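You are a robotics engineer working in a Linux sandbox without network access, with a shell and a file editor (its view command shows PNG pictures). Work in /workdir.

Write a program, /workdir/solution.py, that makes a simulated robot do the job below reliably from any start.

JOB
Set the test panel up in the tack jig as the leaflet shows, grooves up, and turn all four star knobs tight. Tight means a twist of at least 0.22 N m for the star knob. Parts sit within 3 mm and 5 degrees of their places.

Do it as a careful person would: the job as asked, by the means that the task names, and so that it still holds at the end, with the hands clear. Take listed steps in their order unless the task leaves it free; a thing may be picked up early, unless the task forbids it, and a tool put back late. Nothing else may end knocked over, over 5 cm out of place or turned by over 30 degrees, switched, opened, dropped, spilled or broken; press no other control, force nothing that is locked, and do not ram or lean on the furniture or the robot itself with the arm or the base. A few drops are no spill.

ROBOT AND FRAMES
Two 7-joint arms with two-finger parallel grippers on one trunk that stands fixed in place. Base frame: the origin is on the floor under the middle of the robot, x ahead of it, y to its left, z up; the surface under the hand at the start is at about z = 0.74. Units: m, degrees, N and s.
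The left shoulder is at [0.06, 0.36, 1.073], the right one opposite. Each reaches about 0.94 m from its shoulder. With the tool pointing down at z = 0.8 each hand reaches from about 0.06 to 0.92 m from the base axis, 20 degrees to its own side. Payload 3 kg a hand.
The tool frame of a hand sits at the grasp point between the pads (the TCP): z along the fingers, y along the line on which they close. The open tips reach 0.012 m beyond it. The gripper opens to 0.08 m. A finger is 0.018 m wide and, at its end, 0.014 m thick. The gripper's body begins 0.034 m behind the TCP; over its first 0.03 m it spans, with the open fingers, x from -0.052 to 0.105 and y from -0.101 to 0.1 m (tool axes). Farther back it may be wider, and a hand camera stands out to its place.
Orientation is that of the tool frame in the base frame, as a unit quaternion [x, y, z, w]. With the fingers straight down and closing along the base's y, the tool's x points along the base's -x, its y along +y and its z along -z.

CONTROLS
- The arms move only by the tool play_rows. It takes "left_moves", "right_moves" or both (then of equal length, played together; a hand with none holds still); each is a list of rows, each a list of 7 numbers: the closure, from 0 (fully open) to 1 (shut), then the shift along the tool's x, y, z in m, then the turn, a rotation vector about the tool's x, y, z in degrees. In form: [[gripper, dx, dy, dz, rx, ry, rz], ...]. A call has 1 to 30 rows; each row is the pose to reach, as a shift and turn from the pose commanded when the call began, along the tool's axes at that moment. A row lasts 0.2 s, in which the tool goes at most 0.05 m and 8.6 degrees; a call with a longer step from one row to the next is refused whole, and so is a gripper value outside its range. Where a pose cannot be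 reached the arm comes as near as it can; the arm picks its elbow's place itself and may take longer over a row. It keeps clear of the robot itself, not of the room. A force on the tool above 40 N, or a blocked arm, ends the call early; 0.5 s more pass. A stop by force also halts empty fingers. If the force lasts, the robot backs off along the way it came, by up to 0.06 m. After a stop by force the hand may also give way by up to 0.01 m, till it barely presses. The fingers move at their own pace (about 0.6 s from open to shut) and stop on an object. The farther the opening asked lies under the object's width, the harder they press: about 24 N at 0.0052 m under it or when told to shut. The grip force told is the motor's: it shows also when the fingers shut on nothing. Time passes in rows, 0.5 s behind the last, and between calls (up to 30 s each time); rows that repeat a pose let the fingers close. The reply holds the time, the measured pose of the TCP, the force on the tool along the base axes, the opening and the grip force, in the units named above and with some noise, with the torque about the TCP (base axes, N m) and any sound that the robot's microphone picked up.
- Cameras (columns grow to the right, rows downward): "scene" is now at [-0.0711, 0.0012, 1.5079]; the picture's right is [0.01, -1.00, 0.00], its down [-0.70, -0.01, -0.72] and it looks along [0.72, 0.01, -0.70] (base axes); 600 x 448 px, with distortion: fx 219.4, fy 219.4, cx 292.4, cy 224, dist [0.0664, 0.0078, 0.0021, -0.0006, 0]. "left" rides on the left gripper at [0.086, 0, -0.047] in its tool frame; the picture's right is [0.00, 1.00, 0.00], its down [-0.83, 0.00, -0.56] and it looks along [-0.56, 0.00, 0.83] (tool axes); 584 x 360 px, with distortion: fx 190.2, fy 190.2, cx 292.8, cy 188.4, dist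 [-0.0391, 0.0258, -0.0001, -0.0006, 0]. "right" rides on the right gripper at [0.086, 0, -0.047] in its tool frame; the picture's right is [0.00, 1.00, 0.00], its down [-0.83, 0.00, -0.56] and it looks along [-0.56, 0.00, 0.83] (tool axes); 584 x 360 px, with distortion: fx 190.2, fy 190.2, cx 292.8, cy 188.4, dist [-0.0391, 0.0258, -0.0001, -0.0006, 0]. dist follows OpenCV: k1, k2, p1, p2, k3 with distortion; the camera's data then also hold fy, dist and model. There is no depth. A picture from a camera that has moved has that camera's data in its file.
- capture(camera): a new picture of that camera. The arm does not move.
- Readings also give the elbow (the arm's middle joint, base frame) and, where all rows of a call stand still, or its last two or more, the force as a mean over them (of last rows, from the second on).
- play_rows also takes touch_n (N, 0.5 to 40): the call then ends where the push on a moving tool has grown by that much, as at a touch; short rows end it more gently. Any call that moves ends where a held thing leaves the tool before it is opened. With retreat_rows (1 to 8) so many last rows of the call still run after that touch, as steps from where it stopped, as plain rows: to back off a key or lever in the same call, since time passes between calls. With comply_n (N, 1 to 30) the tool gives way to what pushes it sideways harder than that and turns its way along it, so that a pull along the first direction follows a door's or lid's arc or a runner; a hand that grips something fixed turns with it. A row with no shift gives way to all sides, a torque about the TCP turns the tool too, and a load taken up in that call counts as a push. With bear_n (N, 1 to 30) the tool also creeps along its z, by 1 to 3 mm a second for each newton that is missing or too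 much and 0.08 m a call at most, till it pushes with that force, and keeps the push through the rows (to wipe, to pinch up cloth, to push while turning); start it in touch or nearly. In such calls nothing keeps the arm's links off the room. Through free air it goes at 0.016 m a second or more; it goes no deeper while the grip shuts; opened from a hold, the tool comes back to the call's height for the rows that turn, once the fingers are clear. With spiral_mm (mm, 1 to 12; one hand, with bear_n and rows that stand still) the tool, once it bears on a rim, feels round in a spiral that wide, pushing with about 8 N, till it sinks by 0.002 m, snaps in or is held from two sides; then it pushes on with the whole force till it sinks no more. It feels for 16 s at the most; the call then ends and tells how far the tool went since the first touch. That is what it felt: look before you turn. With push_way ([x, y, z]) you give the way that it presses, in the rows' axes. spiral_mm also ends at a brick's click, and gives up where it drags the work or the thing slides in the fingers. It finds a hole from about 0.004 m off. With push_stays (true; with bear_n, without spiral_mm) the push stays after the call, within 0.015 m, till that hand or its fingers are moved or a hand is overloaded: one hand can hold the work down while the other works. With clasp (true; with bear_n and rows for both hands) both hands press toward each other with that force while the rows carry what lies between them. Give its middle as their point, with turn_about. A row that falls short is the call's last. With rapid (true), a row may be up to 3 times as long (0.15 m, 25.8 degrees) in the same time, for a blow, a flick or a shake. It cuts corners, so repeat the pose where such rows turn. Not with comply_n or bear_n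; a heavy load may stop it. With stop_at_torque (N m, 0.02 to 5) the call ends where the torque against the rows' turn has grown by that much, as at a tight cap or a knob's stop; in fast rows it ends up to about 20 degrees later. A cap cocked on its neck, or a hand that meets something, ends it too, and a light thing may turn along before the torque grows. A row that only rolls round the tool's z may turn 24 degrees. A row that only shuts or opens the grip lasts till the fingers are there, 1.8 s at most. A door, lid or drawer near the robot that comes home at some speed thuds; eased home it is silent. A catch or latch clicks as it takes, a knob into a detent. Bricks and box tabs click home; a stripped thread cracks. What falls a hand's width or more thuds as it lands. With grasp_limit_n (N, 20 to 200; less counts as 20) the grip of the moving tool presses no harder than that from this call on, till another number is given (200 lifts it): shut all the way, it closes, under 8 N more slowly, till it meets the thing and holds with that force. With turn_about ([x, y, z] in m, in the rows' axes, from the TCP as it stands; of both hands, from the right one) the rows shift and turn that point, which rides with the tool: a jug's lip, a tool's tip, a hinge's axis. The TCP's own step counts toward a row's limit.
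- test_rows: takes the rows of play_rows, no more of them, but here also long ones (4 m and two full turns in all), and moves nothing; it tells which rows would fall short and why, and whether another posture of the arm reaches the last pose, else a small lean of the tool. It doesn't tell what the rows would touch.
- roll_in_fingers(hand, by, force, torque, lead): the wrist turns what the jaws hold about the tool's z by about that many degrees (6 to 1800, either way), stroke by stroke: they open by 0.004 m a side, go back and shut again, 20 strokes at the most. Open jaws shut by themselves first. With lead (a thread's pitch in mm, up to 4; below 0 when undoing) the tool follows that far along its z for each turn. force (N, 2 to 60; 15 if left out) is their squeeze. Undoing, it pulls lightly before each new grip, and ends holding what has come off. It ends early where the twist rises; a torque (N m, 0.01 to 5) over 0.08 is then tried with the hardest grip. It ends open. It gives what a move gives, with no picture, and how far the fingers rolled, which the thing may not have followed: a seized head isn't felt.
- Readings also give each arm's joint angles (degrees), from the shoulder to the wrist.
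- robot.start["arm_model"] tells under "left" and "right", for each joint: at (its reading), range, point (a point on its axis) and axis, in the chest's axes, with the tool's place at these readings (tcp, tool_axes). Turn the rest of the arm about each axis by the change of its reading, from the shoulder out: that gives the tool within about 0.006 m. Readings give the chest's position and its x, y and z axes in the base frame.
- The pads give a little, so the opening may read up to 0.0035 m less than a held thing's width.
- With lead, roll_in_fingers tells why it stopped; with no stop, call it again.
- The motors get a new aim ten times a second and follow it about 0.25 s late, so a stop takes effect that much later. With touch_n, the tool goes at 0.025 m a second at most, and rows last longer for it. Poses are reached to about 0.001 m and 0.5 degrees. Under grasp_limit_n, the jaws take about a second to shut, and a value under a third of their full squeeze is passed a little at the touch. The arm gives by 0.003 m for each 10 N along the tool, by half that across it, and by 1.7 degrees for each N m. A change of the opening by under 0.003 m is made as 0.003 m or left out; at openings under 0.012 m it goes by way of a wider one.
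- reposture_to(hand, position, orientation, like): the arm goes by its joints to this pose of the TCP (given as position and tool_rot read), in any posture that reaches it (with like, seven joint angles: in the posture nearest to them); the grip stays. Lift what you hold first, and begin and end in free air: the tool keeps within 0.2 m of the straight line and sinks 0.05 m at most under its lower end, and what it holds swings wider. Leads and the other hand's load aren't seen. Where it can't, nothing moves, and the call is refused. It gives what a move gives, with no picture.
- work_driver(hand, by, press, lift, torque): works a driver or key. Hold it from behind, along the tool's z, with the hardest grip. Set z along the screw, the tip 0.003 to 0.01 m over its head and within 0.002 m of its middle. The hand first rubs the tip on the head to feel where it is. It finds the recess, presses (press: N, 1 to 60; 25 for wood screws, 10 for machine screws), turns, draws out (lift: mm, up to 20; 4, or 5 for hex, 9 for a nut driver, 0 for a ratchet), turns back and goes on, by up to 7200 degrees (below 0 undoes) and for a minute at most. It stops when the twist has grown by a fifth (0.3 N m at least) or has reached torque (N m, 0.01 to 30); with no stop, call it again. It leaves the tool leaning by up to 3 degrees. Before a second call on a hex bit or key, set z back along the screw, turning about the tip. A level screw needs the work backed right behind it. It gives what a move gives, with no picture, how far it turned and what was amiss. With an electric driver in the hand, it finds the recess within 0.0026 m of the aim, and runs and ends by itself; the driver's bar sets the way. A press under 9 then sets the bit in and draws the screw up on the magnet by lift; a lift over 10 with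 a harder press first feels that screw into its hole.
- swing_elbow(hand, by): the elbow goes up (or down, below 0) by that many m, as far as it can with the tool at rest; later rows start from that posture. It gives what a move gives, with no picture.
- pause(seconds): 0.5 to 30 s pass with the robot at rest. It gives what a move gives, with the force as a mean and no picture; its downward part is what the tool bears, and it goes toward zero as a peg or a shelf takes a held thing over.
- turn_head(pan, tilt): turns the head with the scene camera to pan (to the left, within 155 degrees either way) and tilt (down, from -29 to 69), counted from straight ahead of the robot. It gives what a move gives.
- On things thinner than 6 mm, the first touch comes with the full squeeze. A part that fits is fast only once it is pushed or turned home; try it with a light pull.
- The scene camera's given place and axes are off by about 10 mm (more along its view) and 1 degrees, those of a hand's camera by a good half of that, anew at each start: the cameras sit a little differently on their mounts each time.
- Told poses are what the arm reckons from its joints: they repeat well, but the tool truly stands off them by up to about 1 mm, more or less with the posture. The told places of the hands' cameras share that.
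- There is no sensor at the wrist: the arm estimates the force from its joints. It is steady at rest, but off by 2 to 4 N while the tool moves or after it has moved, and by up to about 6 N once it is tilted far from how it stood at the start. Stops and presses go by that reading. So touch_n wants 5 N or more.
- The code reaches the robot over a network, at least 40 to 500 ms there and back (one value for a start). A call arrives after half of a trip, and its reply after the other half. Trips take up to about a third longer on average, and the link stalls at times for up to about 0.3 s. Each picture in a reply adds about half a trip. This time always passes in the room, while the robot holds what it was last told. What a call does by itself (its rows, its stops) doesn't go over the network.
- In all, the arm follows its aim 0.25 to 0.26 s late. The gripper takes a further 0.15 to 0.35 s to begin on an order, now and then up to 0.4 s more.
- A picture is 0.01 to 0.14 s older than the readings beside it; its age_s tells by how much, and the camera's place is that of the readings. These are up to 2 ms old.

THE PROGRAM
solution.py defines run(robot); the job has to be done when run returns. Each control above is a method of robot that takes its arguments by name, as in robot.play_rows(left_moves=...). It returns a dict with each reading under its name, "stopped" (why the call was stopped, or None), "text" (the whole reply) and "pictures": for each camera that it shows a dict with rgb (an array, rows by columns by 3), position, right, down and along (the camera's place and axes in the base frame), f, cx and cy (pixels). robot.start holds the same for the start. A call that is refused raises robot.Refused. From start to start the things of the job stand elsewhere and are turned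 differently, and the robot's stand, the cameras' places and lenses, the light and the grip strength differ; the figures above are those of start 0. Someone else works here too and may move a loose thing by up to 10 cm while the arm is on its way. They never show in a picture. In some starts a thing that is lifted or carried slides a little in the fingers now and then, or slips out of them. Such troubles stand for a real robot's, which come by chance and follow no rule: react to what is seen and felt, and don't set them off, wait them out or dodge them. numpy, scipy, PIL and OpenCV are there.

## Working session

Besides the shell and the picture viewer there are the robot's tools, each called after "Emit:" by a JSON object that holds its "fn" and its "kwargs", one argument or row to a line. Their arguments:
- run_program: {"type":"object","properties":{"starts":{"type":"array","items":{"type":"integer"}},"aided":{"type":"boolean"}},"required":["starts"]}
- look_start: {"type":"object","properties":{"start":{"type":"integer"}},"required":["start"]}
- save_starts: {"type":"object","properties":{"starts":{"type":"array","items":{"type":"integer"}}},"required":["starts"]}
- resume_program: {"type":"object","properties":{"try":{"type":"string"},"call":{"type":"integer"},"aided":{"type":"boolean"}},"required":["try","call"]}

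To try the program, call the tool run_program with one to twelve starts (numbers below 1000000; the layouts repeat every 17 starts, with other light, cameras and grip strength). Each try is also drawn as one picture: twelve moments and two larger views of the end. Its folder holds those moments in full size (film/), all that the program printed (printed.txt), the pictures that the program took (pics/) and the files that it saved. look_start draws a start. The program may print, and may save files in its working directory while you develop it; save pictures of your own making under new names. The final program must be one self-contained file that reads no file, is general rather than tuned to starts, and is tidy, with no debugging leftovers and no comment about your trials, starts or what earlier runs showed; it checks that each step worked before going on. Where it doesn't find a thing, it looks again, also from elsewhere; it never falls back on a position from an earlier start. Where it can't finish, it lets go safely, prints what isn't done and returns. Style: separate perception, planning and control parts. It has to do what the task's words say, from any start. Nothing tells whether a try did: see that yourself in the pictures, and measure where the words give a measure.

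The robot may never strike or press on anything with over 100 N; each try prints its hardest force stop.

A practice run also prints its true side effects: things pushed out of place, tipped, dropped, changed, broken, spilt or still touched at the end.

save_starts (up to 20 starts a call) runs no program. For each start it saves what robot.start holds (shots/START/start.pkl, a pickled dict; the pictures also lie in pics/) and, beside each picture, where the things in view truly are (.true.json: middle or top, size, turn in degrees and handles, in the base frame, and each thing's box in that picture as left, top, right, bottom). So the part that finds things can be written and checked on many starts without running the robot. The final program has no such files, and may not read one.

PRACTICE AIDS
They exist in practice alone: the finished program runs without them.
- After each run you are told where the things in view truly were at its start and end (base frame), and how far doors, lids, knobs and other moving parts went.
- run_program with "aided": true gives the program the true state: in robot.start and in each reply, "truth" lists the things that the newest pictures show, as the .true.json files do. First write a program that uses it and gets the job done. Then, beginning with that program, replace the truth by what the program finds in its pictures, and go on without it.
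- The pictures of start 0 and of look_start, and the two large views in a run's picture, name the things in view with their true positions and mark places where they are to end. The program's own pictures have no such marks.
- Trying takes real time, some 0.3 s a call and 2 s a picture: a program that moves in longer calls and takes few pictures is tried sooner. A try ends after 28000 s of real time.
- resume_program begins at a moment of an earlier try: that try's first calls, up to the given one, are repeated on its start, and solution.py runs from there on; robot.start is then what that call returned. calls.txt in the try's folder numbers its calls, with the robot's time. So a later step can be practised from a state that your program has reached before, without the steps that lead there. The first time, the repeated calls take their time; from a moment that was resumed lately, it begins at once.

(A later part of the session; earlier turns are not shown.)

View /workdir/v/m.png

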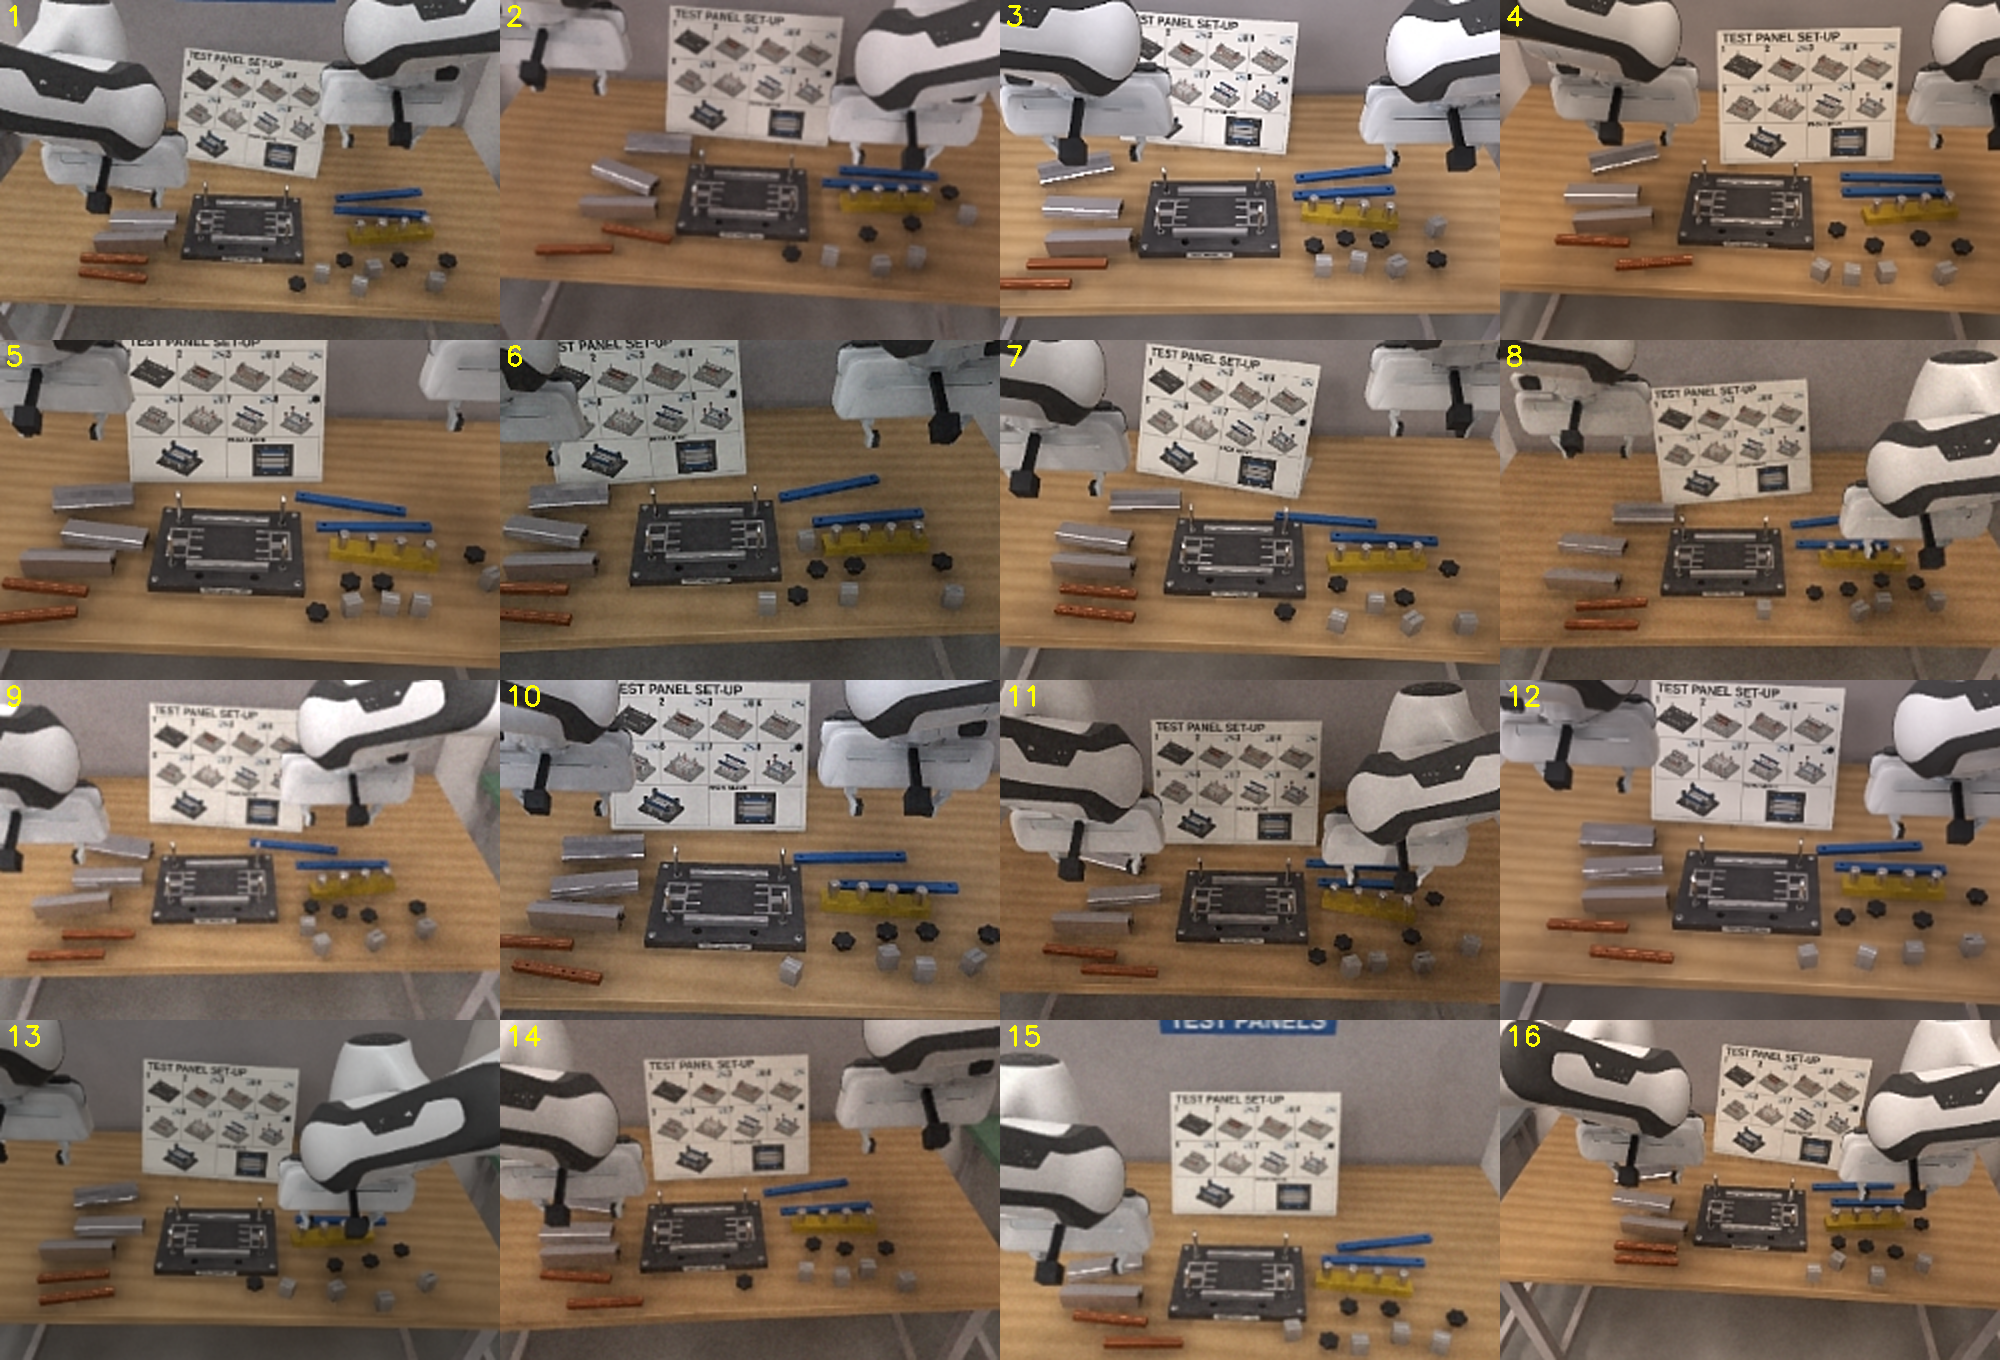

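```bash
cd /workdir; mkdir -p dev; cat > dev/geo.py <<'E'
import numpy as np, cv2, json, pickle
from scipy.spatial.transform import Rotation as Rot
class Cam:
    def __init__(s,p,rgb=None):
        s.p=np.array(p['position'],float)
        R=np.array([p['right'],p['down'],p['along']],float).T
        u,_,vt=np.linalg.svd(R); s.R=u@vt
        s.K=np.array([[p['f'],0,p['cx']],[0,p.get('fy',p['f']),p['cy']],[0,0,1.]])
        s.d=np.array(p['dist'],float)
        s.rgb=p.get('rgb',rgb)
    def proj(s,P):
        P=np.asarray(P,float); sh=P.shape[:-1]
        q=(P.reshape(-1,3)-s.p)@s.R
        x=q[:,0]/q[:,2];y=q[:,1]/q[:,2]; r2=x*x+y*y
        k1,k2,p1,p2,k3=s.d
        f=1+k1*r2+k2*r2*r2+k3*r2**3
        xd=x*f+2*p1*x*y+p2*(r2+2*x*x); yd=y*f+p1*(r2+2*y*y)+2*p2*x*y
        return np.stack([xd*s.K[0,0]+s.K[0,2],yd*s.K[1,1]+s.K[1,2]],-1).reshape(*sh,2)
    def ray(s,uv):
        uv=np.asarray(uv,float).reshape(-1,1,2)
        n=cv2.undistortPointsIter(uv,s.K,s.d,None,None,(3,50,1e-9)).reshape(-1,2)
        d=np.c_[n,np.ones(len(n))]@s.R.T
        return d/np.linalg.norm(d,axis=1,keepdims=True)
    def plane(s,uv,z):
        d=s.ray(uv); return s.p+d*((z-s.p[2])/d[:,2:3])
def load(path):
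    p=json.load(open(path.replace('.png','.json')))
    return Cam(p,cv2.imread(path)[:,:,::-1].copy())
def tri(obs):
    A=np.zeros((3,3));b=np.zeros(3)
    for c,uv in obs:
        d=c.ray(uv)[0];M=np.eye(3)-np.outer(d,d);A+=M;b+=M@c.p
    return np.linalg.solve(A,b)
E
cd dev; python3 - <<'E'
from geo import *
S=load('../shots/0/pics/000_scene.png');R=load('../shots/0/pics/000_right.png');L=load('../shots/0/pics/000_left.png')
print(tri([(S,(319.2,192.8)),(R,(327.5,245.3))]))
print(tri([(S,(321.3,137)),(R,(334.3,356.3))]))
print(tri([(L,(956/3,90+537/3)),(R,(230+866/4,90+629/4))]))
for a,b in [((472,266),(568,294)),((849,264),(988,295)),((857,458),(843,527)),((470,376),(647,408)),((801,375),(1003,408)),((815,503),(897,563)),((540,501),(588,564))]:
    print(tri([(L,(a[0]/3-.33,90+a[1]/3-.33)),(R,(230+b[0]/4-.375,90+b[1]/4-.375))]))
E
```

```text
[ 1.00692549 -0.14589685  0.72268951]
[ 1.18570279 -0.14683329  0.98474855]
[1.00781729 0.2789788  0.72905371]
[ 0.66499127 -0.07752348  0.74764149]
[0.66309729 0.17832599 0.75072925]
[0.86033862 0.17897931 0.7479554 ]
[ 0.69922897 -0.04988499  0.81962147]
[0.69943143 0.15133869 0.81882742]
[0.82336803 0.1516325  0.81946575]
[ 0.82482147 -0.05112462  0.81774166]
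```

```bash
cd /workdir; cat > dev/base.py <<'E'
import numpy as np, cv2, time, pickle
from scipy.spatial.transform import Rotation as Rot
DOWN=np.array([[-1.,0,0],[0,1,0],[0,0,-1]])
def down(yaw=0,pitch=0,roll=0):
    return Rot.from_euler('z',yaw,degrees=True).as_matrix()@Rot.from_euler('y',-pitch,degrees=True).as_matrix()@Rot.from_euler('x',roll,degrees=True).as_matrix()@DOWN
class Arm:
    def __init__(s,robot,side):
        s.r=robot;s.side=side;s.grip=0.;s.take(robot.start)
    def take(s,rep):
        s.rep=rep
        s.p=np.array(rep[s.side+'_position'],float);s.R=Rot.from_quat(rep[s.side+'_tool_rot']).as_matrix()
    def rows(s,p,R,step=0.04,ang=7.5,grip=None):
        if grip is not None: s.grip=grip
        d=s.R.T@(np.asarray(p)-s.p); rv=Rot.from_matrix(s.R.T@R).as_rotvec(degrees=True)
        n=int(max(1,np.ceil(np.linalg.norm(d)/step),np.ceil(np.linalg.norm(rv)/ang)))
        return [[s.grip,*map(float,d*k/n),*map(float,rv*k/n)] for k in range(1,n+1)]
    def go(s,p,R=None,step=0.04,grip=None,**kw):
        R=s.R if R is None else R
        while True:
            rows=s.rows(p,R,step,grip=grip)
            rep=s.r.play_rows(**{s.side+'_moves':rows[:30]},**kw)
            s.take(rep)
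            if len(rows)<=30 or rep['stopped']: break
        return rep
E
cat dev/base.py > solution.py; cat >> solution.py <<'E'
def run(robot):
    L=Arm(robot,'left');R=Arm(robot,'right')
    R.go([0.5,-0.4,1.05])
    r=L.go([0.75,0.2,1.05],down(-10,30))
    print(r['text']); print(r.keys(), r['pictures'].keys())
    for p,pitch in [([0.93,0.2,1.02],40),([0.93,0.1,1.02],40),([0.90,0.0,1.0],40),([0.92,0.05,0.92],40),([0.94,0.2,0.92],40)]:
        t=robot.test_rows(left_moves=L.rows(p,down(-10,pitch)));print(t['text'])
        r=L.go(p,down(-10,pitch));print(r['text'])
        c=robot.capture(camera='left');print(c['text'])
    L.go([0.75,0.2,1.05],down(0,0))
    L.go([0.55,0.4,1.05],down(0,0))
    for p,pitch in [([0.8,-0.1,1.05],30),([0.93,-0.1,1.02],40),([0.93,-0.1,0.92],40),([0.8,-0.1,1.05],30)]:
        r=R.go(p,down(15,pitch));print(r['text'])
        c=robot.capture(camera='right')
E
```

```text
(no output)
```

Emit:
{"fn": "run_program", "kwargs": {
  "starts": [0],
  "aided": true
}}

```text
start 0: the program ran to its end; ended at 23 s after 27 calls; force stops 0; side effects: none; picture: runs/002_start0/film.png
truly, at the start (base frame, m): stop pin middle [0.743, -0.17, 0.77], turned -82.0 degrees; stop pin middle [0.75, -0.221, 0.77], turned -82.0 degrees; stop pin middle [0.758, -0.273, 0.77], turned -82.0 degrees; stop pin middle [0.765, -0.324, 0.77], turned -82.0 degrees; backing bar middle [0.571, 0.332, 0.747], turned -81.0 degrees; sill plank middle [0.893, 0.319, 0.759], turned -104.0 degrees; clamp bar middle [0.82, -0.27, 0.746], turned -93.0 degrees; backing bar middle [0.618, 0.307, 0.747], turned -91.0 degrees; sill plank middle [0.677, 0.298, 0.759], turned 96.0 degrees; clamp bar middle [0.927, -0.268, 0.746], turned -84.0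 degrees; middle plank middle [0.797, 0.366, 0.751], turned -94.0 degrees; run-off tab middle [0.591, -0.084, 0.758], turned -72.0 degrees; run-off tab middle [0.563, -0.179, 0.758], turned -92.0 degrees; run-off tab middle [0.587, -0.27, 0.758], turned -86.0 degrees; run-off tab middle [0.621, -0.331, 0.758], turned -94.0 degrees; star knob middle [0.642, -0.153, 0.753], turned -8.0 degrees
truly, at the end (base frame, m): stop pin middle [0.743, -0.17, 0.77], turned -82.0 degrees; stop pin middle [0.75, -0.221, 0.77], turned -82.0 degrees; stop pin middle [0.758, -0.273, 0.77], turned -82.0 degrees; stop pin middle [0.765, -0.324, 0.77], turned -82.0 degrees; backing bar middle [0.571, 0.332, 0.747], turned -81.0 degrees; sill plank middle [0.893, 0.319, 0.759], turned -104.0 degrees; clamp bar middle [0.82, -0.27, 0.746], turned -93.0 degrees; backing bar middle [0.618, 0.307, 0.747], turned -91.0 degrees; sill plank middle [0.677, 0.298, 0.759], turned 96.0 degrees; clamp bar middle [0.927, -0.268, 0.746], turned -84.0 degrees; middle plank middle [0.797, 0.366, 0.751], turned -94.0 degrees; run-off tab middle [0.591, -0.084, 0.758], turned -72.0 degrees; run-off tab middle [0.563, -0.179, 0.758], turned -92.0 degrees; run-off tab middle [0.587, -0.27, 0.758], turned -86.0 degrees; run-off tab middle [0.621, -0.331, 0.758], turned -94.0 degrees; star knob middle [0.642, -0.153, 0.753], turned -8.0 degrees
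s: [[1.0, 0.0001, 0.0001], [-0.0001, 1.0, 0.0001], [-0.0001, -0.0001, 1.0]]
head pan, tilt: [0.8, 44.1]
time_s: 20.0
left_position: [0.5496, 0.3994, 1.0504]
left_tool_rot: [0.001, 1.0, 0.003, -0.001]
left_force: [0.5, -0.3, -0.4]
left_torque: [-0.02, 0.09, -0.14]
left_opening: 0.08
left_grip_force: 0.1
left_joint angles: [-0.4, -8.3, -4.0, 131.3, -1.1, 57.1, -3.8]
left_elbow: [0.096, 0.3661, 1.3981]
right_position: [0.9302, -0.0996, 1.0199]
right_tool_rot: [-0.123, 0.931, 0.043, 0.341]
right_force: [1.2, -1.0, 0.0]
right_torque: [0.19, 0.05, -0.13]
right_opening: 0.08
right_grip_force: 0.2
right_joint angles: [14.4, 60.9, 4.8, 46.2, -8.4, 32.9, 5.5]
right_elbow: [0.3639, -0.2749, 1.1552]
right joints allow a turn about the tool's z of: [120.0, -220.0]
chest position: [0.0004, 0.0001, 1.073]
chest axes: [[1.0, 0.0, -0.0001], [0.0, 1.0, 0.0], [0.0001, 0.0, 1.0]]
head pan, tilt: [0.8, 44.1]
time_s: 21.3
left_position: [0.5492, 0.3996, 1.0505]
left_tool_rot: [0.0, 1.0, 0.003, -0.001]
left_force: [0.2, -1.2, 0.4]
left_torque: [0.1, 0.05, -0.19]
left_opening: 0.08
left_grip_force: 0.1
left_joint angles: [-0.4, -8.3, -4.0, 131.3, -1.1, 57.1, -3.8]
left_elbow: [0.096, 0.3661, 1.3981]
right_position: [0.9301, -0.0997, 0.9226]
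right_tool_rot: [-0.123, 0.93, 0.046, 0.343]
right_force: [-1.4, -0.7, 1.0]
right_torque: [0.01, -0.17, -0.19]
right_opening: 0.08
right_grip_force: 0.0
right_joint angles: [14.6, 68.8, 4.2, 46.2, -8.6, 24.7, 6.1]
right_elbow: [0.3719, -0.2732, 1.11]
right joints allow a turn about the tool's z of: [130.0, -230.0]
chest position: [0.0001, 0.0002, 1.073]
chest axes: [[1.0, 0.0, 0.0002], [0.0, 1.0, -0.0001], [-0.0002, 0.0001, 1.0]]
head pan, tilt: [0.8, 44.1]
time_s: 23.2
left_position: [0.5493, 0.3996, 1.0505]
left_tool_rot: [0.0, 1.0, 0.003, -0.001]
left_force: [-0.3, -0.2, 0.5]
left_torque: [-0.06, 0.09, -0.09]
left_opening: 0.08
left_grip_force: 0.0
left_joint angles: [-0.4, -8.3, -4.0, 131.2, -1.1, 57.1, -3.8]
left_elbow: [0.096, 0.3661, 1.3981]
right_position: [0.8006, -0.1008, 1.0487]
right_tool_rot: [-0.124, 0.959, 0.033, 0.254]
right_force: [2.2, 0.9, 0.5]
right_torque: [0.02, -0.04, -0.11]
right_opening: 0.08
right_grip_force: 0.0
right_joint angles: [15.6, 30.6, 4.6, 89.0, -8.5, 31.0, 10.2]
right_elbow: [0.281, -0.2909, 1.303]
right joints allow a turn about the tool's z of: [140.0, -240.0]
chest position: [0.0001, 0.0001, 1.073]
chest axes: [[1.0, -0.0001, 0.0001], [0.0001, 1.0, 0.0], [-0.0001, 0.0, 1.0]]
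head pan, tilt: [0.8, 44.1]
```

```bash
cd /workdir; ls runs/002_start0 runs/002_start0/pics runs/002_start0/film; head -80 runs/002_start0/printed.txt; cat runs/002_start0/calls.txt
```

```text
runs/002_start0:
calls.txt
film
film.png
pics
printed.txt
solution.py

runs/002_start0/film:
00_0s.png
01_0s.png
02_5s.png
03_5s.png
04_5s.png
05_11s.png
06_11s.png
07_18s.png
08_18s.png
09_18s.png
10_23s.png
11_23s.png

runs/002_start0/pics:
000_left.json
000_left.png
000_right.json
000_right.png
000_scene.json
000_scene.png
005_left.json
005_left.png
009_left.json
009_left.png
012_left.json
012_left.png
015_left.json
015_left.png
019_left.json
019_left.png
024_right.json
024_right.png
026_right.json
026_right.png
028_right.json
028_right.png
030_right.json
030_right.png
time_s: 3.1
left_position: [0.7499, 0.2006, 1.0496]
left_tool_rot: [0.083, 0.962, -0.021, 0.258]
left_force: [-0.6, -0.1, -0.5]
left_torque: [0.13, -0.06, -0.2]
left_opening: 0.08
left_grip_force: 0.0
left_joint angles: [10.5, 17.2, 2.6, 109.8, -6.0, 23.2, 7.8]
left_elbow: [0.229, 0.3249, 1.351]
right_position: [0.4997, -0.4002, 1.0504]
right_tool_rot: [0.0, 1.0, 0.0, 0.0]
right_force: [0.5, 0.0, 0.9]
right_torque: [0.07, 0.15, -0.06]
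right_opening: 0.08
right_grip_force: 0.0
right_joint angles: [-0.7, -16.9, -4.3, 140.2, -1.5, 56.7, -4.0]
right_elbow: [0.0471, -0.366, 1.399]
left joints allow a turn about the tool's z of: [250.0, -150.0]
chest position: [0.0005, 0.0001, 1.073]
chest axes: [[1.0, -0.0001, -0.0001], [0.0001, 1.0, 0.0], [0.0001, 0.0, 1.0]]
head pan, tilt: [0.8, 44.1]
dict_keys(['stopped', 'text', 'time_s', 'left_position', 'left_tool_rot', 'left_force', 'left_torque', 'left_opening', 'left_grip_force', 'left_joint angles', 'left_elbow', 'right_position', 'right_tool_rot', 'right_force', 'right_torque', 'right_opening', 'right_grip_force', 'right_joint angles', 'right_elbow', "left joints allow a turn about the tool's z of", 'chest position', 'chest axes', 'head pan, tilt', 'truth', 'pictures']) dict_keys([])
every row is in reach
time_s: 5.0
left_position: [0.9298, 0.1986, 1.0202]
left_tool_rot: [0.083, 0.936, -0.032, 0.34]
left_force: [-0.7, 0.1, 0.6]
left_torque: [0.2, 0.09, -0.07]
left_opening: 0.08
left_grip_force: 0.0
left_joint angles: [8.4, 52.0, 3.4, 62.0, -4.8, 26.3, 2.8]
left_elbow: [0.3561, 0.312, 1.2031]
right_position: [0.5003, -0.4, 1.0494]
right_tool_rot: [0.0, 1.0, 0.0, 0.0]
right_force: [0.7, -1.8, 0.7]
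right_torque: [0.32, 0.24, -0.11]
right_opening: 0.08
right_grip_force: 0.1
right_joint angles: [-0.7, -16.8, -4.3, 140.2, -1.5, 56.6, -4.0]
right_elbow: [0.0471, -0.366, 1.399]
left joints allow a turn about the tool's z of: [230.0, -130.0]
chest position: [0.0005, 0.0001, 1.073]
chest axes: [[1.0, -0.0001, -0.0001], [0.0001, 1.0, 0.0], [0.0001, 0.0, 1.0]]
head pan, tilt: [0.8, 44.1]
taken
every row is in reach
time_s: 6.5
left_position: [0.93, 0.0994, 1.02]
left_tool_rot: [0.082, 0.936, -0.031, 0.341]
left_force: [0.4, 0.1, -0.5]
left_torque: [0.16, 0.01, -0.08]
left_opening: 0.08
left_grip_force: 0.1
left_joint angles: [17.3, 61.2, -0.7, 45.3, -7.1, 34.0, 11.6]
left_elbow: [0.3631, 0.266, 1.153]
right_position: [0.4999, -0.4003, 1.0495]
right_tool_rot: [0.001, 1.0, 0.0, 0.0]
right_force: [1.1, -2.1, 1.5]
right_torque: [0.25, 0.29, -0.03]
right_opening: 0.08
right_grip_force: 0.1
right_joint angles: [-0.7, -16.8, -4.3, 140.2, -1.5, 56.6, -4.0]
right_elbow: [0.0471, -0.366, 1.399]
left joints allow a turn about the tool's z of: [230.0, -120.0]
chest position: [0.0003, -0.0001, 1.073]
chest axes: [[1.0, -0.0002, 0.0], [0.0002, 1.0, 0.0001], [0.0, -0.0001, 1.0]]
head pan, tilt: [0.8, 44.1]
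taken
every row is in reach
time_s: 8.1
left_position: [0.9008, 0.0017, 1.0002]
left_tool_rot: [0.081, 0.937, -0.028, 0.34]
left_force: [-0.3, 0.1, -0.3]
left_torque: [0.1, -0.04, -0.19]
left_opening: 0.08
left_grip_force: 0.0
left_joint angles: [25.8, 67.9, -4.6, 35.7, -9.5, 38.1, 21.1]
left_elbow: [0.3542, 0.225, 1.1161]
right_position: [0.5001, -0.3998, 1.0496]
right_tool_rot: [0.0, 1.0, 0.0, 0.0]
1 1.4 s play_rows
2 3.1 s play_rows
3 3.2 s test_rows
4 5.0 s play_rows
5 5.0 s capture
6 5.2 s test_rows
7 6.5 s play_rows
8 6.5 s capture
9 6.9 s test_rows
10 8.1 s play_rows
11 8.2 s capture
12 8.4 s test_rows
13 9.7 s play_rows
14 9.8 s capture
15 9.9 s test_rows
16 11.3 s play_rows
17 11.4 s capture
18 13.3 s play_rows
19 15.5 s play_rows
20 18.3 s play_rows
21 18.4 s capture
22 20.0 s play_rows
23 20.1 s capture
24 21.3 s play_rows
25 21.4 s capture
26 23.2 s play_rows
27 23.3 s capture
```

View /workdir/runs/002_start0/film.png

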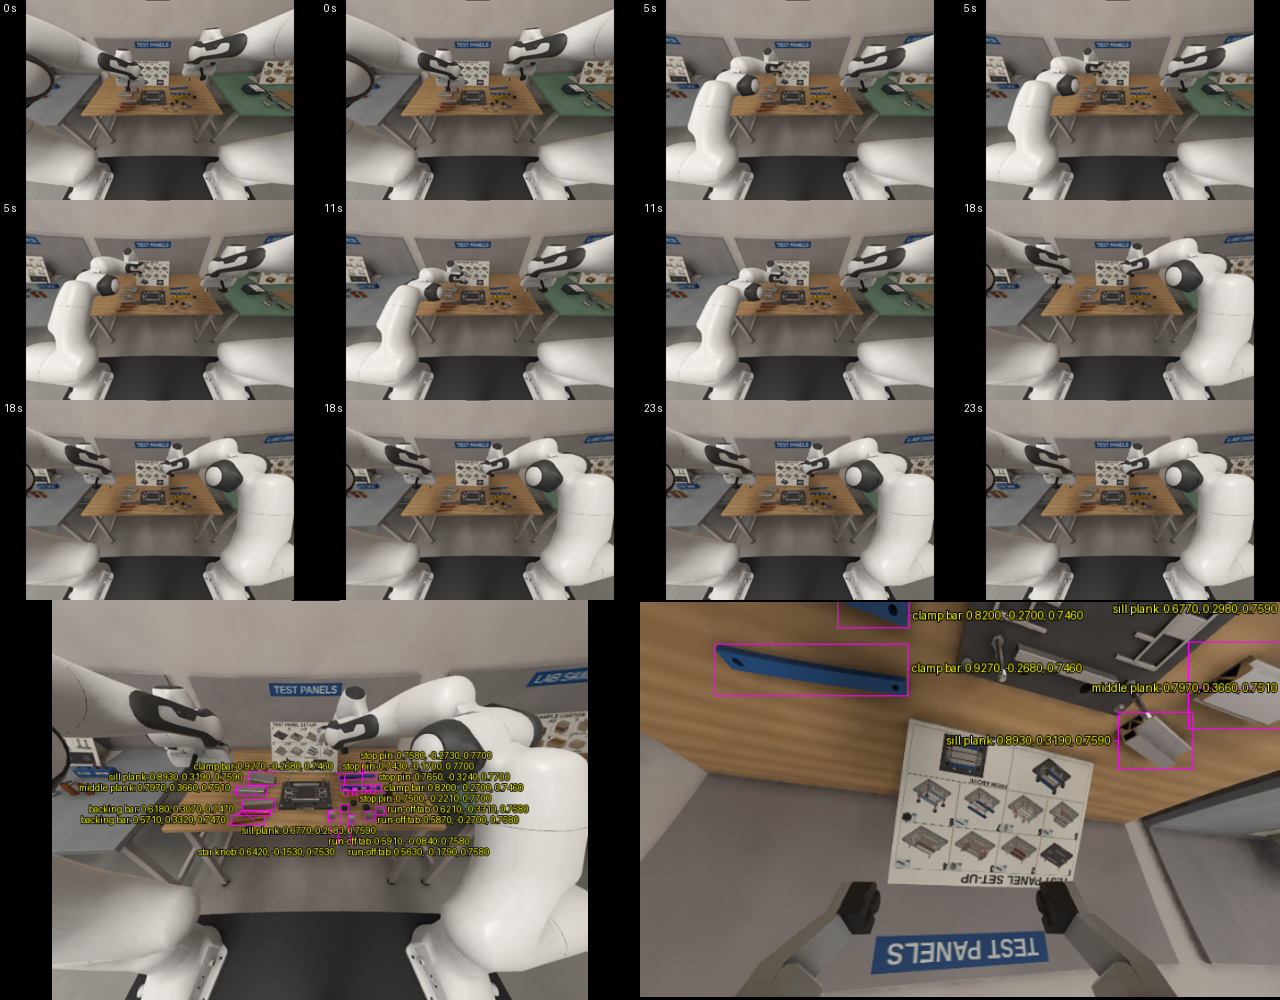

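```bash
cd /workdir; python3 -c "
import cv2,numpy as np
ims=[cv2.imread(f'runs/002_start0/pics/{n}.png')[::-1,::-1] for n in ['005_left','009_left','015_left','019_left','026_right','028_right']]
cv2.imwrite('v/m.png',cv2.resize(np.vstack([np.hstack(ims[i*2:i*2+2]) for i in range(3)]),None,fx=1.5,fy=1.5,interpolation=cv2.INTER_CUBIC))
"
```

```text
(no output)
```

View /workdir/v/m.png

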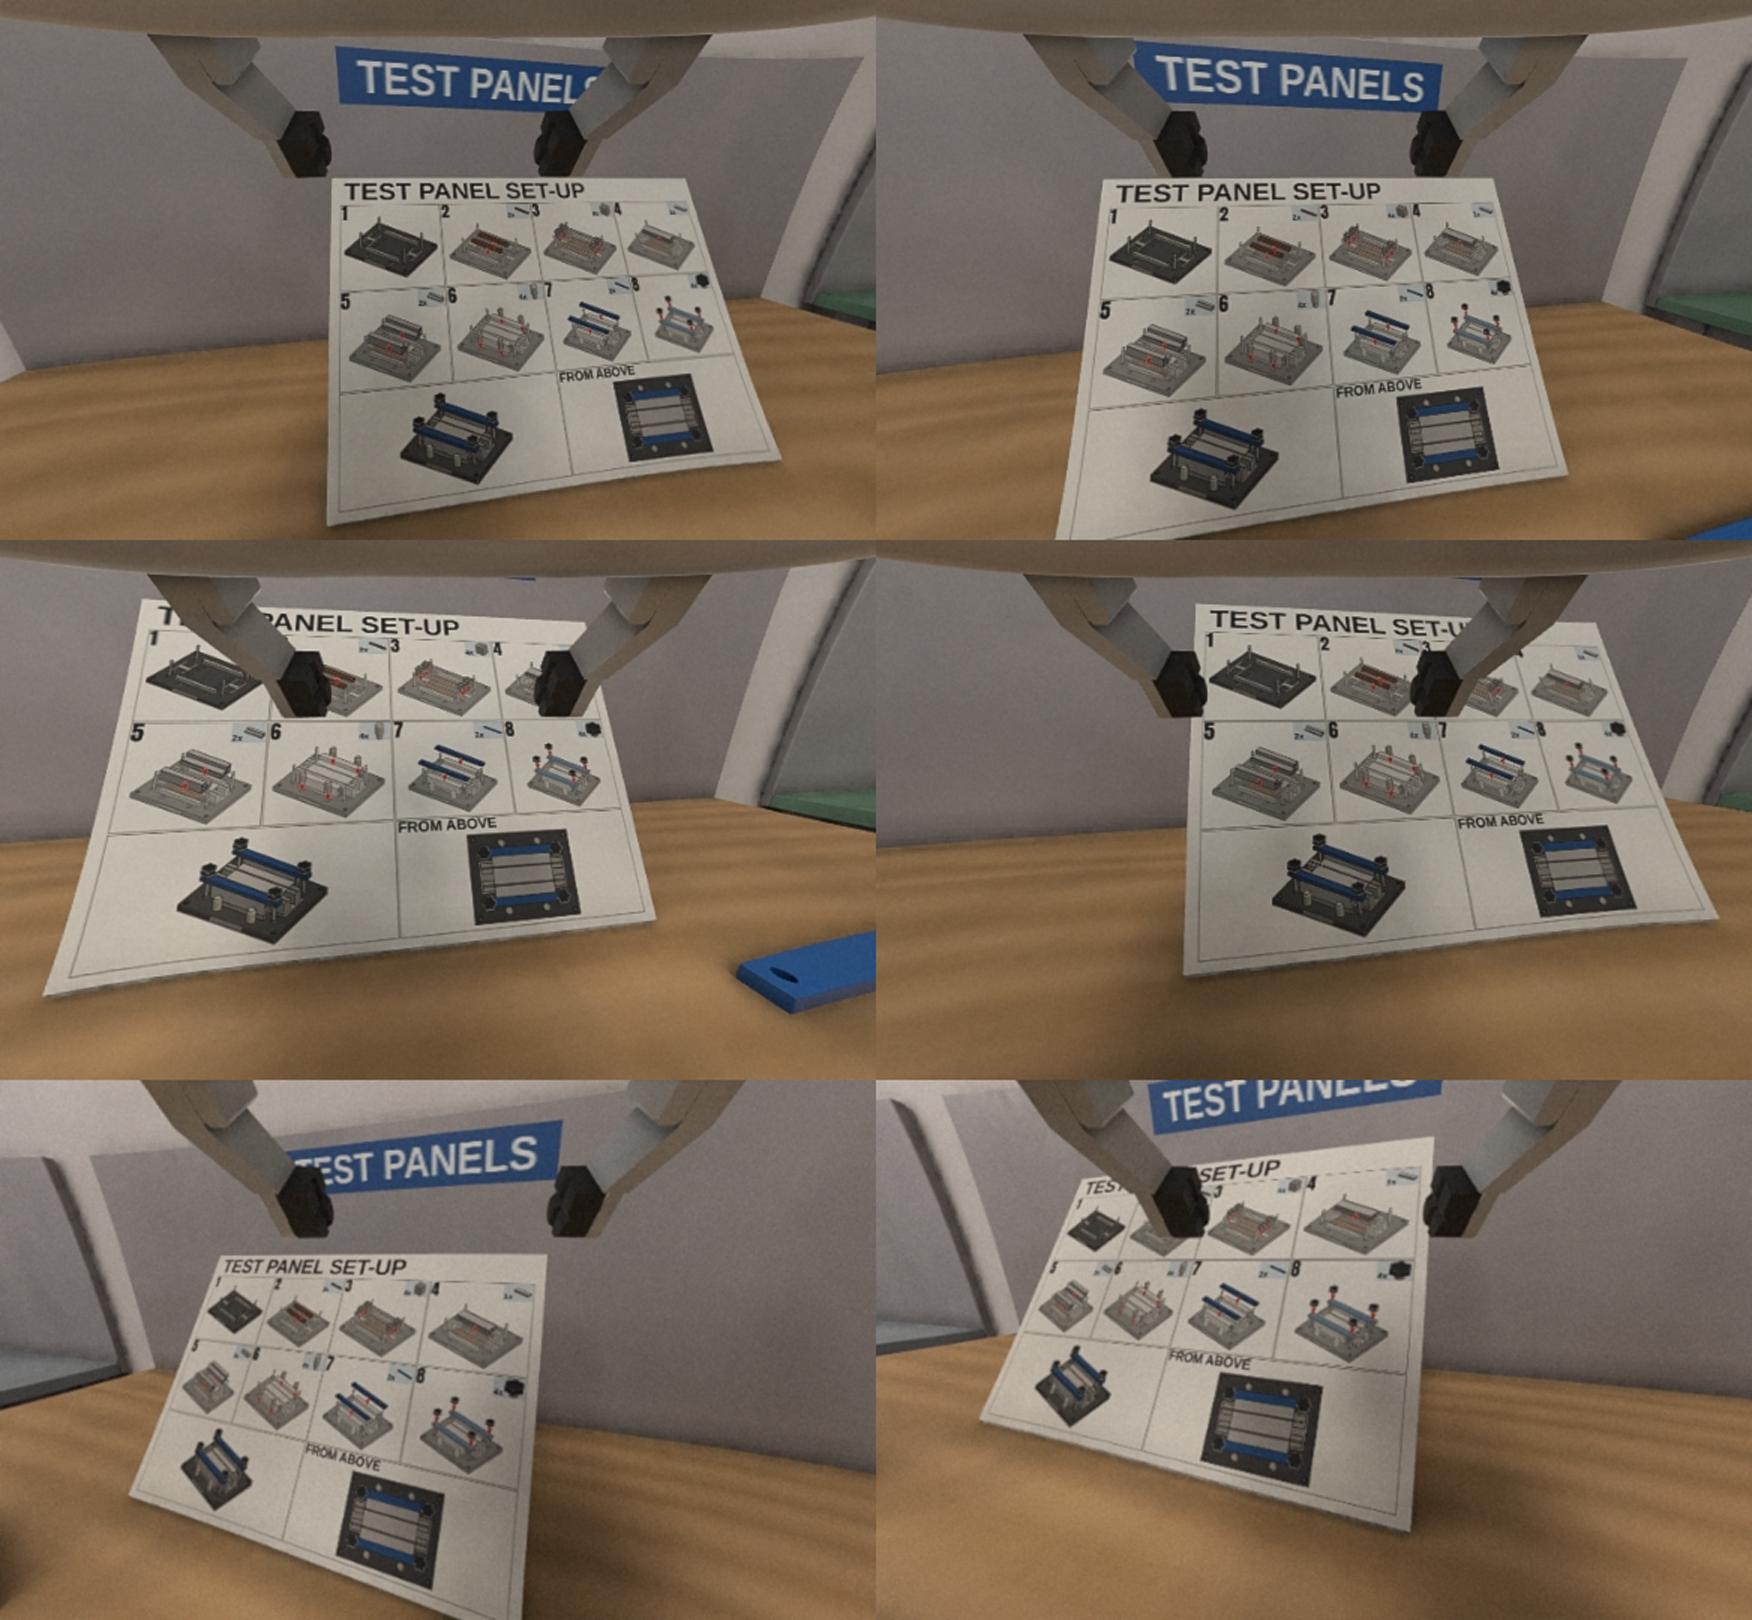

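```bash
cd /workdir; cat dev/base.py > solution.py; cat >> solution.py <<'E'
def run(robot):
    L=Arm(robot,'left');R=Arm(robot,'right')
    def shot(A,p,Rm):
        r=A.go(p,Rm); r=A.go(p,Rm)
        print(np.round(p,3),np.round(A.p,4),r['stopped'],r[A.side+'_joint angles'])
        c=robot.capture(camera=A.side)
    R.go([0.5,-0.4,1.05])
    L.go([0.75,0.2,1.05],down(-10,30))
    for p,y,pitch in [([0.99,0.2,0.96],-5,45),([0.985,0.12,0.97],-10,50),([0.985,0.2,0.90],-5,45),([0.97,0.11,0.90],-10,45),([0.96,0.19,0.85],-10,30)]:
        shot(L,p,down(y,pitch))
    L.go([0.85,0.15,0.95],down(0,0))
    # jig
    shot(L,[0.76,0.05,0.90],down(0,-20))
    shot(L,[0.76,0.05,0.86],down(0,-20))
    shot(L,[0.76,0.15,0.85],down(0,-20))
    shot(L,[0.76,0.05,0.85],down(0,0))
    shot(L,[0.68,0.05,0.85],down(0,0))
    shot(L,[0.76,0.10,0.85],down(90,0))
    shot(L,[0.76,0.22,0.85],down(90,0))
    shot(L,[0.68,0.25,0.82],down(90,0))
    shot(L,[0.79,0.32,0.80],down(90,0))
    shot(L,[0.86,0.28,0.82],down(90,0))
    shot(L,[0.60,0.28,0.81],down(90,0))
    shot(L,[0.60,0.32,0.82],down(0,-10))
    shot(L,[0.70,0.32,0.83],down(0,-10))
    shot(L,[0.82,0.35,0.83],down(0,-10))
    L.go([0.75,0.25,0.95],down(0,0))
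    shot(L,[0.76,0.13,0.85],down(-90,0))
    L.go([0.75,0.25,0.95],down(0,0))
    L.go([0.55,0.4,1.05],down(0,0))
    shot(R,[0.60,-0.13,0.84],down(0,-10))
    shot(R,[0.58,-0.18,0.81],down(0,0))
    shot(R,[0.66,-0.18,0.82],down(0,-10))
    shot(R,[0.76,-0.22,0.83],down(0,0))
    shot(R,[0.85,-0.22,0.83],down(0,0))
    shot(R,[0.76,-0.05,0.85],down(0,-20))
    shot(R,[0.70,-0.17,0.85],down(-90,0))
    shot(R,[0.58,-0.16,0.81],down(-90,0))
    R.go([0.5,-0.3,1.0],down(0,0))
    for t in robot.capture(camera='scene')['truth']: print(t)
E
```

```text
(no output)
```

Emit:
{"fn": "run_program", "kwargs": {
  "starts": [0],
  "aided": true
}}

```text
start 0: the program ran to its end; ended at 83 s after 92 calls; force stops 0; side effects: none; picture: runs/003_start0/film.png
truly, at the start (base frame, m): stop pin middle [0.743, -0.17, 0.77], turned -82.0 degrees; stop pin middle [0.75, -0.221, 0.77], turned -82.0 degrees; stop pin middle [0.758, -0.273, 0.77], turned -82.0 degrees; stop pin middle [0.765, -0.324, 0.77], turned -82.0 degrees; backing bar middle [0.571, 0.332, 0.747], turned -81.0 degrees; sill plank middle [0.893, 0.319, 0.759], turned -104.0 degrees; clamp bar middle [0.82, -0.27, 0.746], turned -93.0 degrees; backing bar middle [0.618, 0.307, 0.747], turned -91.0 degrees; sill plank middle [0.677, 0.298, 0.759], turned 96.0 degrees; clamp bar middle [0.927, -0.268, 0.746], turned -84.0 degrees; middle plank middle [0.797, 0.366, 0.751], turned -94.0 degrees; run-off tab middle [0.591, -0.084, 0.758], turned -72.0 degrees; run-off tab middle [0.563, -0.179, 0.758], turned -92.0 degrees; run-off tab middle [0.587, -0.27, 0.758], turned -86.0 degrees; run-off tab middle [0.621, -0.331, 0.758], turned -94.0 degrees; star knob middle [0.642, -0.153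, 0.753], turned -8.0 degrees
truly, at the end (base frame, m): stop pin middle [0.743, -0.17, 0.77], turned -82.0 degrees; stop pin middle [0.75, -0.221, 0.77], turned -82.0 degrees; stop pin middle [0.758, -0.273, 0.77], turned -82.0 degrees; stop pin middle [0.765, -0.324, 0.77], turned -82.0 degrees; backing bar middle [0.571, 0.332, 0.747], turned -81.0 degrees; sill plank middle [0.892, 0.32, 0.759], turned -105.0 degrees; clamp bar middle [0.82, -0.27, 0.746], turned -93.0 degrees; backing bar middle [0.618, 0.307, 0.747], turned -91.0 degrees; sill plank middle [0.677, 0.298, 0.759], turned 96.0 degrees; clamp bar middle [0.927, -0.268, 0.746], turned -84.0 degrees; middle plank middle [0.797, 0.366, 0.751], turned -94.0 degrees; run-off tab middle [0.591, -0.084, 0.758], turned -72.0 degrees; run-off tab middle [0.563, -0.179, 0.758], turned -92.0 degrees; run-off tab middle [0.587, -0.27, 0.758], turned -86.0 degrees; run-off tab middle [0.621, -0.331, 0.758], turned -94.0 degrees; star knob middle [0.642, -0.153, 0.753], turned -8.0 degrees
0.811  -0.1522  0.8378] None [14.1, 79.0, 3.1, 22.9, -0.7, 85.6, 15.1]
[ 0.7  -0.17  0.85] [ 0.6997 -0.1695  0.8504] None [31.3, 37.8, -16.4, 99.6, 14.4, 44.5, 97.6]
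[ 0.58 -0.16  0.81] [ 0.5806 -0.1597  0.8104] None [38.1, 28.1, -16.0, 124.6, 14.7, 29.3, 100.8]
{'name': 'stop pin', 'centre': [0.743, -0.17, 0.77], 'size': [0.022, 0.022, 0.051], 'yaw': -82.0, 'tilt': 0, 'foot_top_z': [0.744, 0.795]}
{'name': 'stop pin', 'centre': [0.75, -0.221, 0.77], 'size': [0.022, 0.022, 0.051], 'yaw': -82.0, 'tilt': 0, 'foot_top_z': [0.744, 0.795]}
{'name': 'stop pin', 'centre': [0.758, -0.273, 0.77], 'size': [0.022, 0.022, 0.051], 'yaw': -82.0, 'tilt': 0, 'foot_top_z': [0.744, 0.795]}
{'name': 'stop pin', 'centre': [0.765, -0.324, 0.77], 'size': [0.022, 0.022, 0.051], 'yaw': -82.0, 'tilt': 0, 'foot_top_z': [0.744, 0.795]}
{'name': 'sill plank', 'centre': [0.892, 0.32, 0.759], 'size': [0.16, 0.05, 0.038], 'yaw': -105.0, 'tilt': 0, 'foot_top_z': [0.74, 0.778]}
{'name': 'clamp bar', 'centre': [0.82, -0.27, 0.746], 'size': [0.23, 0.022, 0.012], 'yaw': -93.0, 'tilt': 0, 'foot_top_z': [0.74, 0.752]}
{'name': 'backing bar', 'centre': [0.618, 0.307, 0.747], 'size': [0.15, 0.018, 0.015], 'yaw': -91.0, 'tilt': 0, 'foot_top_z': [0.74, 0.755]}
{'name': 'sill plank', 'centre': [0.677, 0.298, 0.759], 'size': [0.16, 0.05, 0.038], 'yaw': 96.0, 'tilt': 0, 'foot_top_z': [0.74, 0.778]}
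{'name': 'clamp bar', 'centre': [0.927, -0.268, 0.746], 'size': [0.23, 0.022, 0.012], 'yaw': -84.0, 'tilt': 0, 'foot_top_z': [0.74, 0.752]}
{'name': 'run-off tab', 'centre': [0.591, -0.084, 0.758], 'size': [0.03, 0.026, 0.037], 'yaw': -72.0, 'tilt': 0, 'foot_top_z': [0.74, 0.777]}
{'name': 'run-off tab', 'centre': [0.563, -0.179, 0.758], 'size': [0.03, 0.026, 0.037], 'yaw': -92.0, 'tilt': 0, 'foot_top_z': [0.74, 0.777]}
{'name': 'run-off tab', 'centre': [0.587, -0.27, 0.758], 'size': [0.03, 0.026, 0.037], 'yaw': -86.0, 'tilt': 0, 'foot_top_z': [0.74, 0.777]}
{'name': 'run-off tab', 'centre': [0.621, -0.331, 0.758], 'size': [0.03, 0.026, 0.037], 'yaw': -94.0, 'tilt': 0, 'foot_top_z': [0.74, 0.777]}
{'name': 'star knob', 'centre': [0.642, -0.153, 0.753], 'size': [0.04, 0.035, 0.026], 'yaw': -8.0, 'tilt': 0, 'foot_top_z': [0.74, 0.766]}
{'name': 'star knob', 'centre': [0.675, -0.208, 0.753], 'size': [0.04, 0.035, 0.026], 'yaw': -1.0, 'tilt': 0, 'foot_top_z': [0.74, 0.766]}
{'name': 'star knob', 'centre': [0.645, -0.268, 0.753], 'size': [0.04, 0.035, 0.026], 'yaw': 2.0, 'tilt': 0, 'foot_top_z': [0.74, 0.766]}
```

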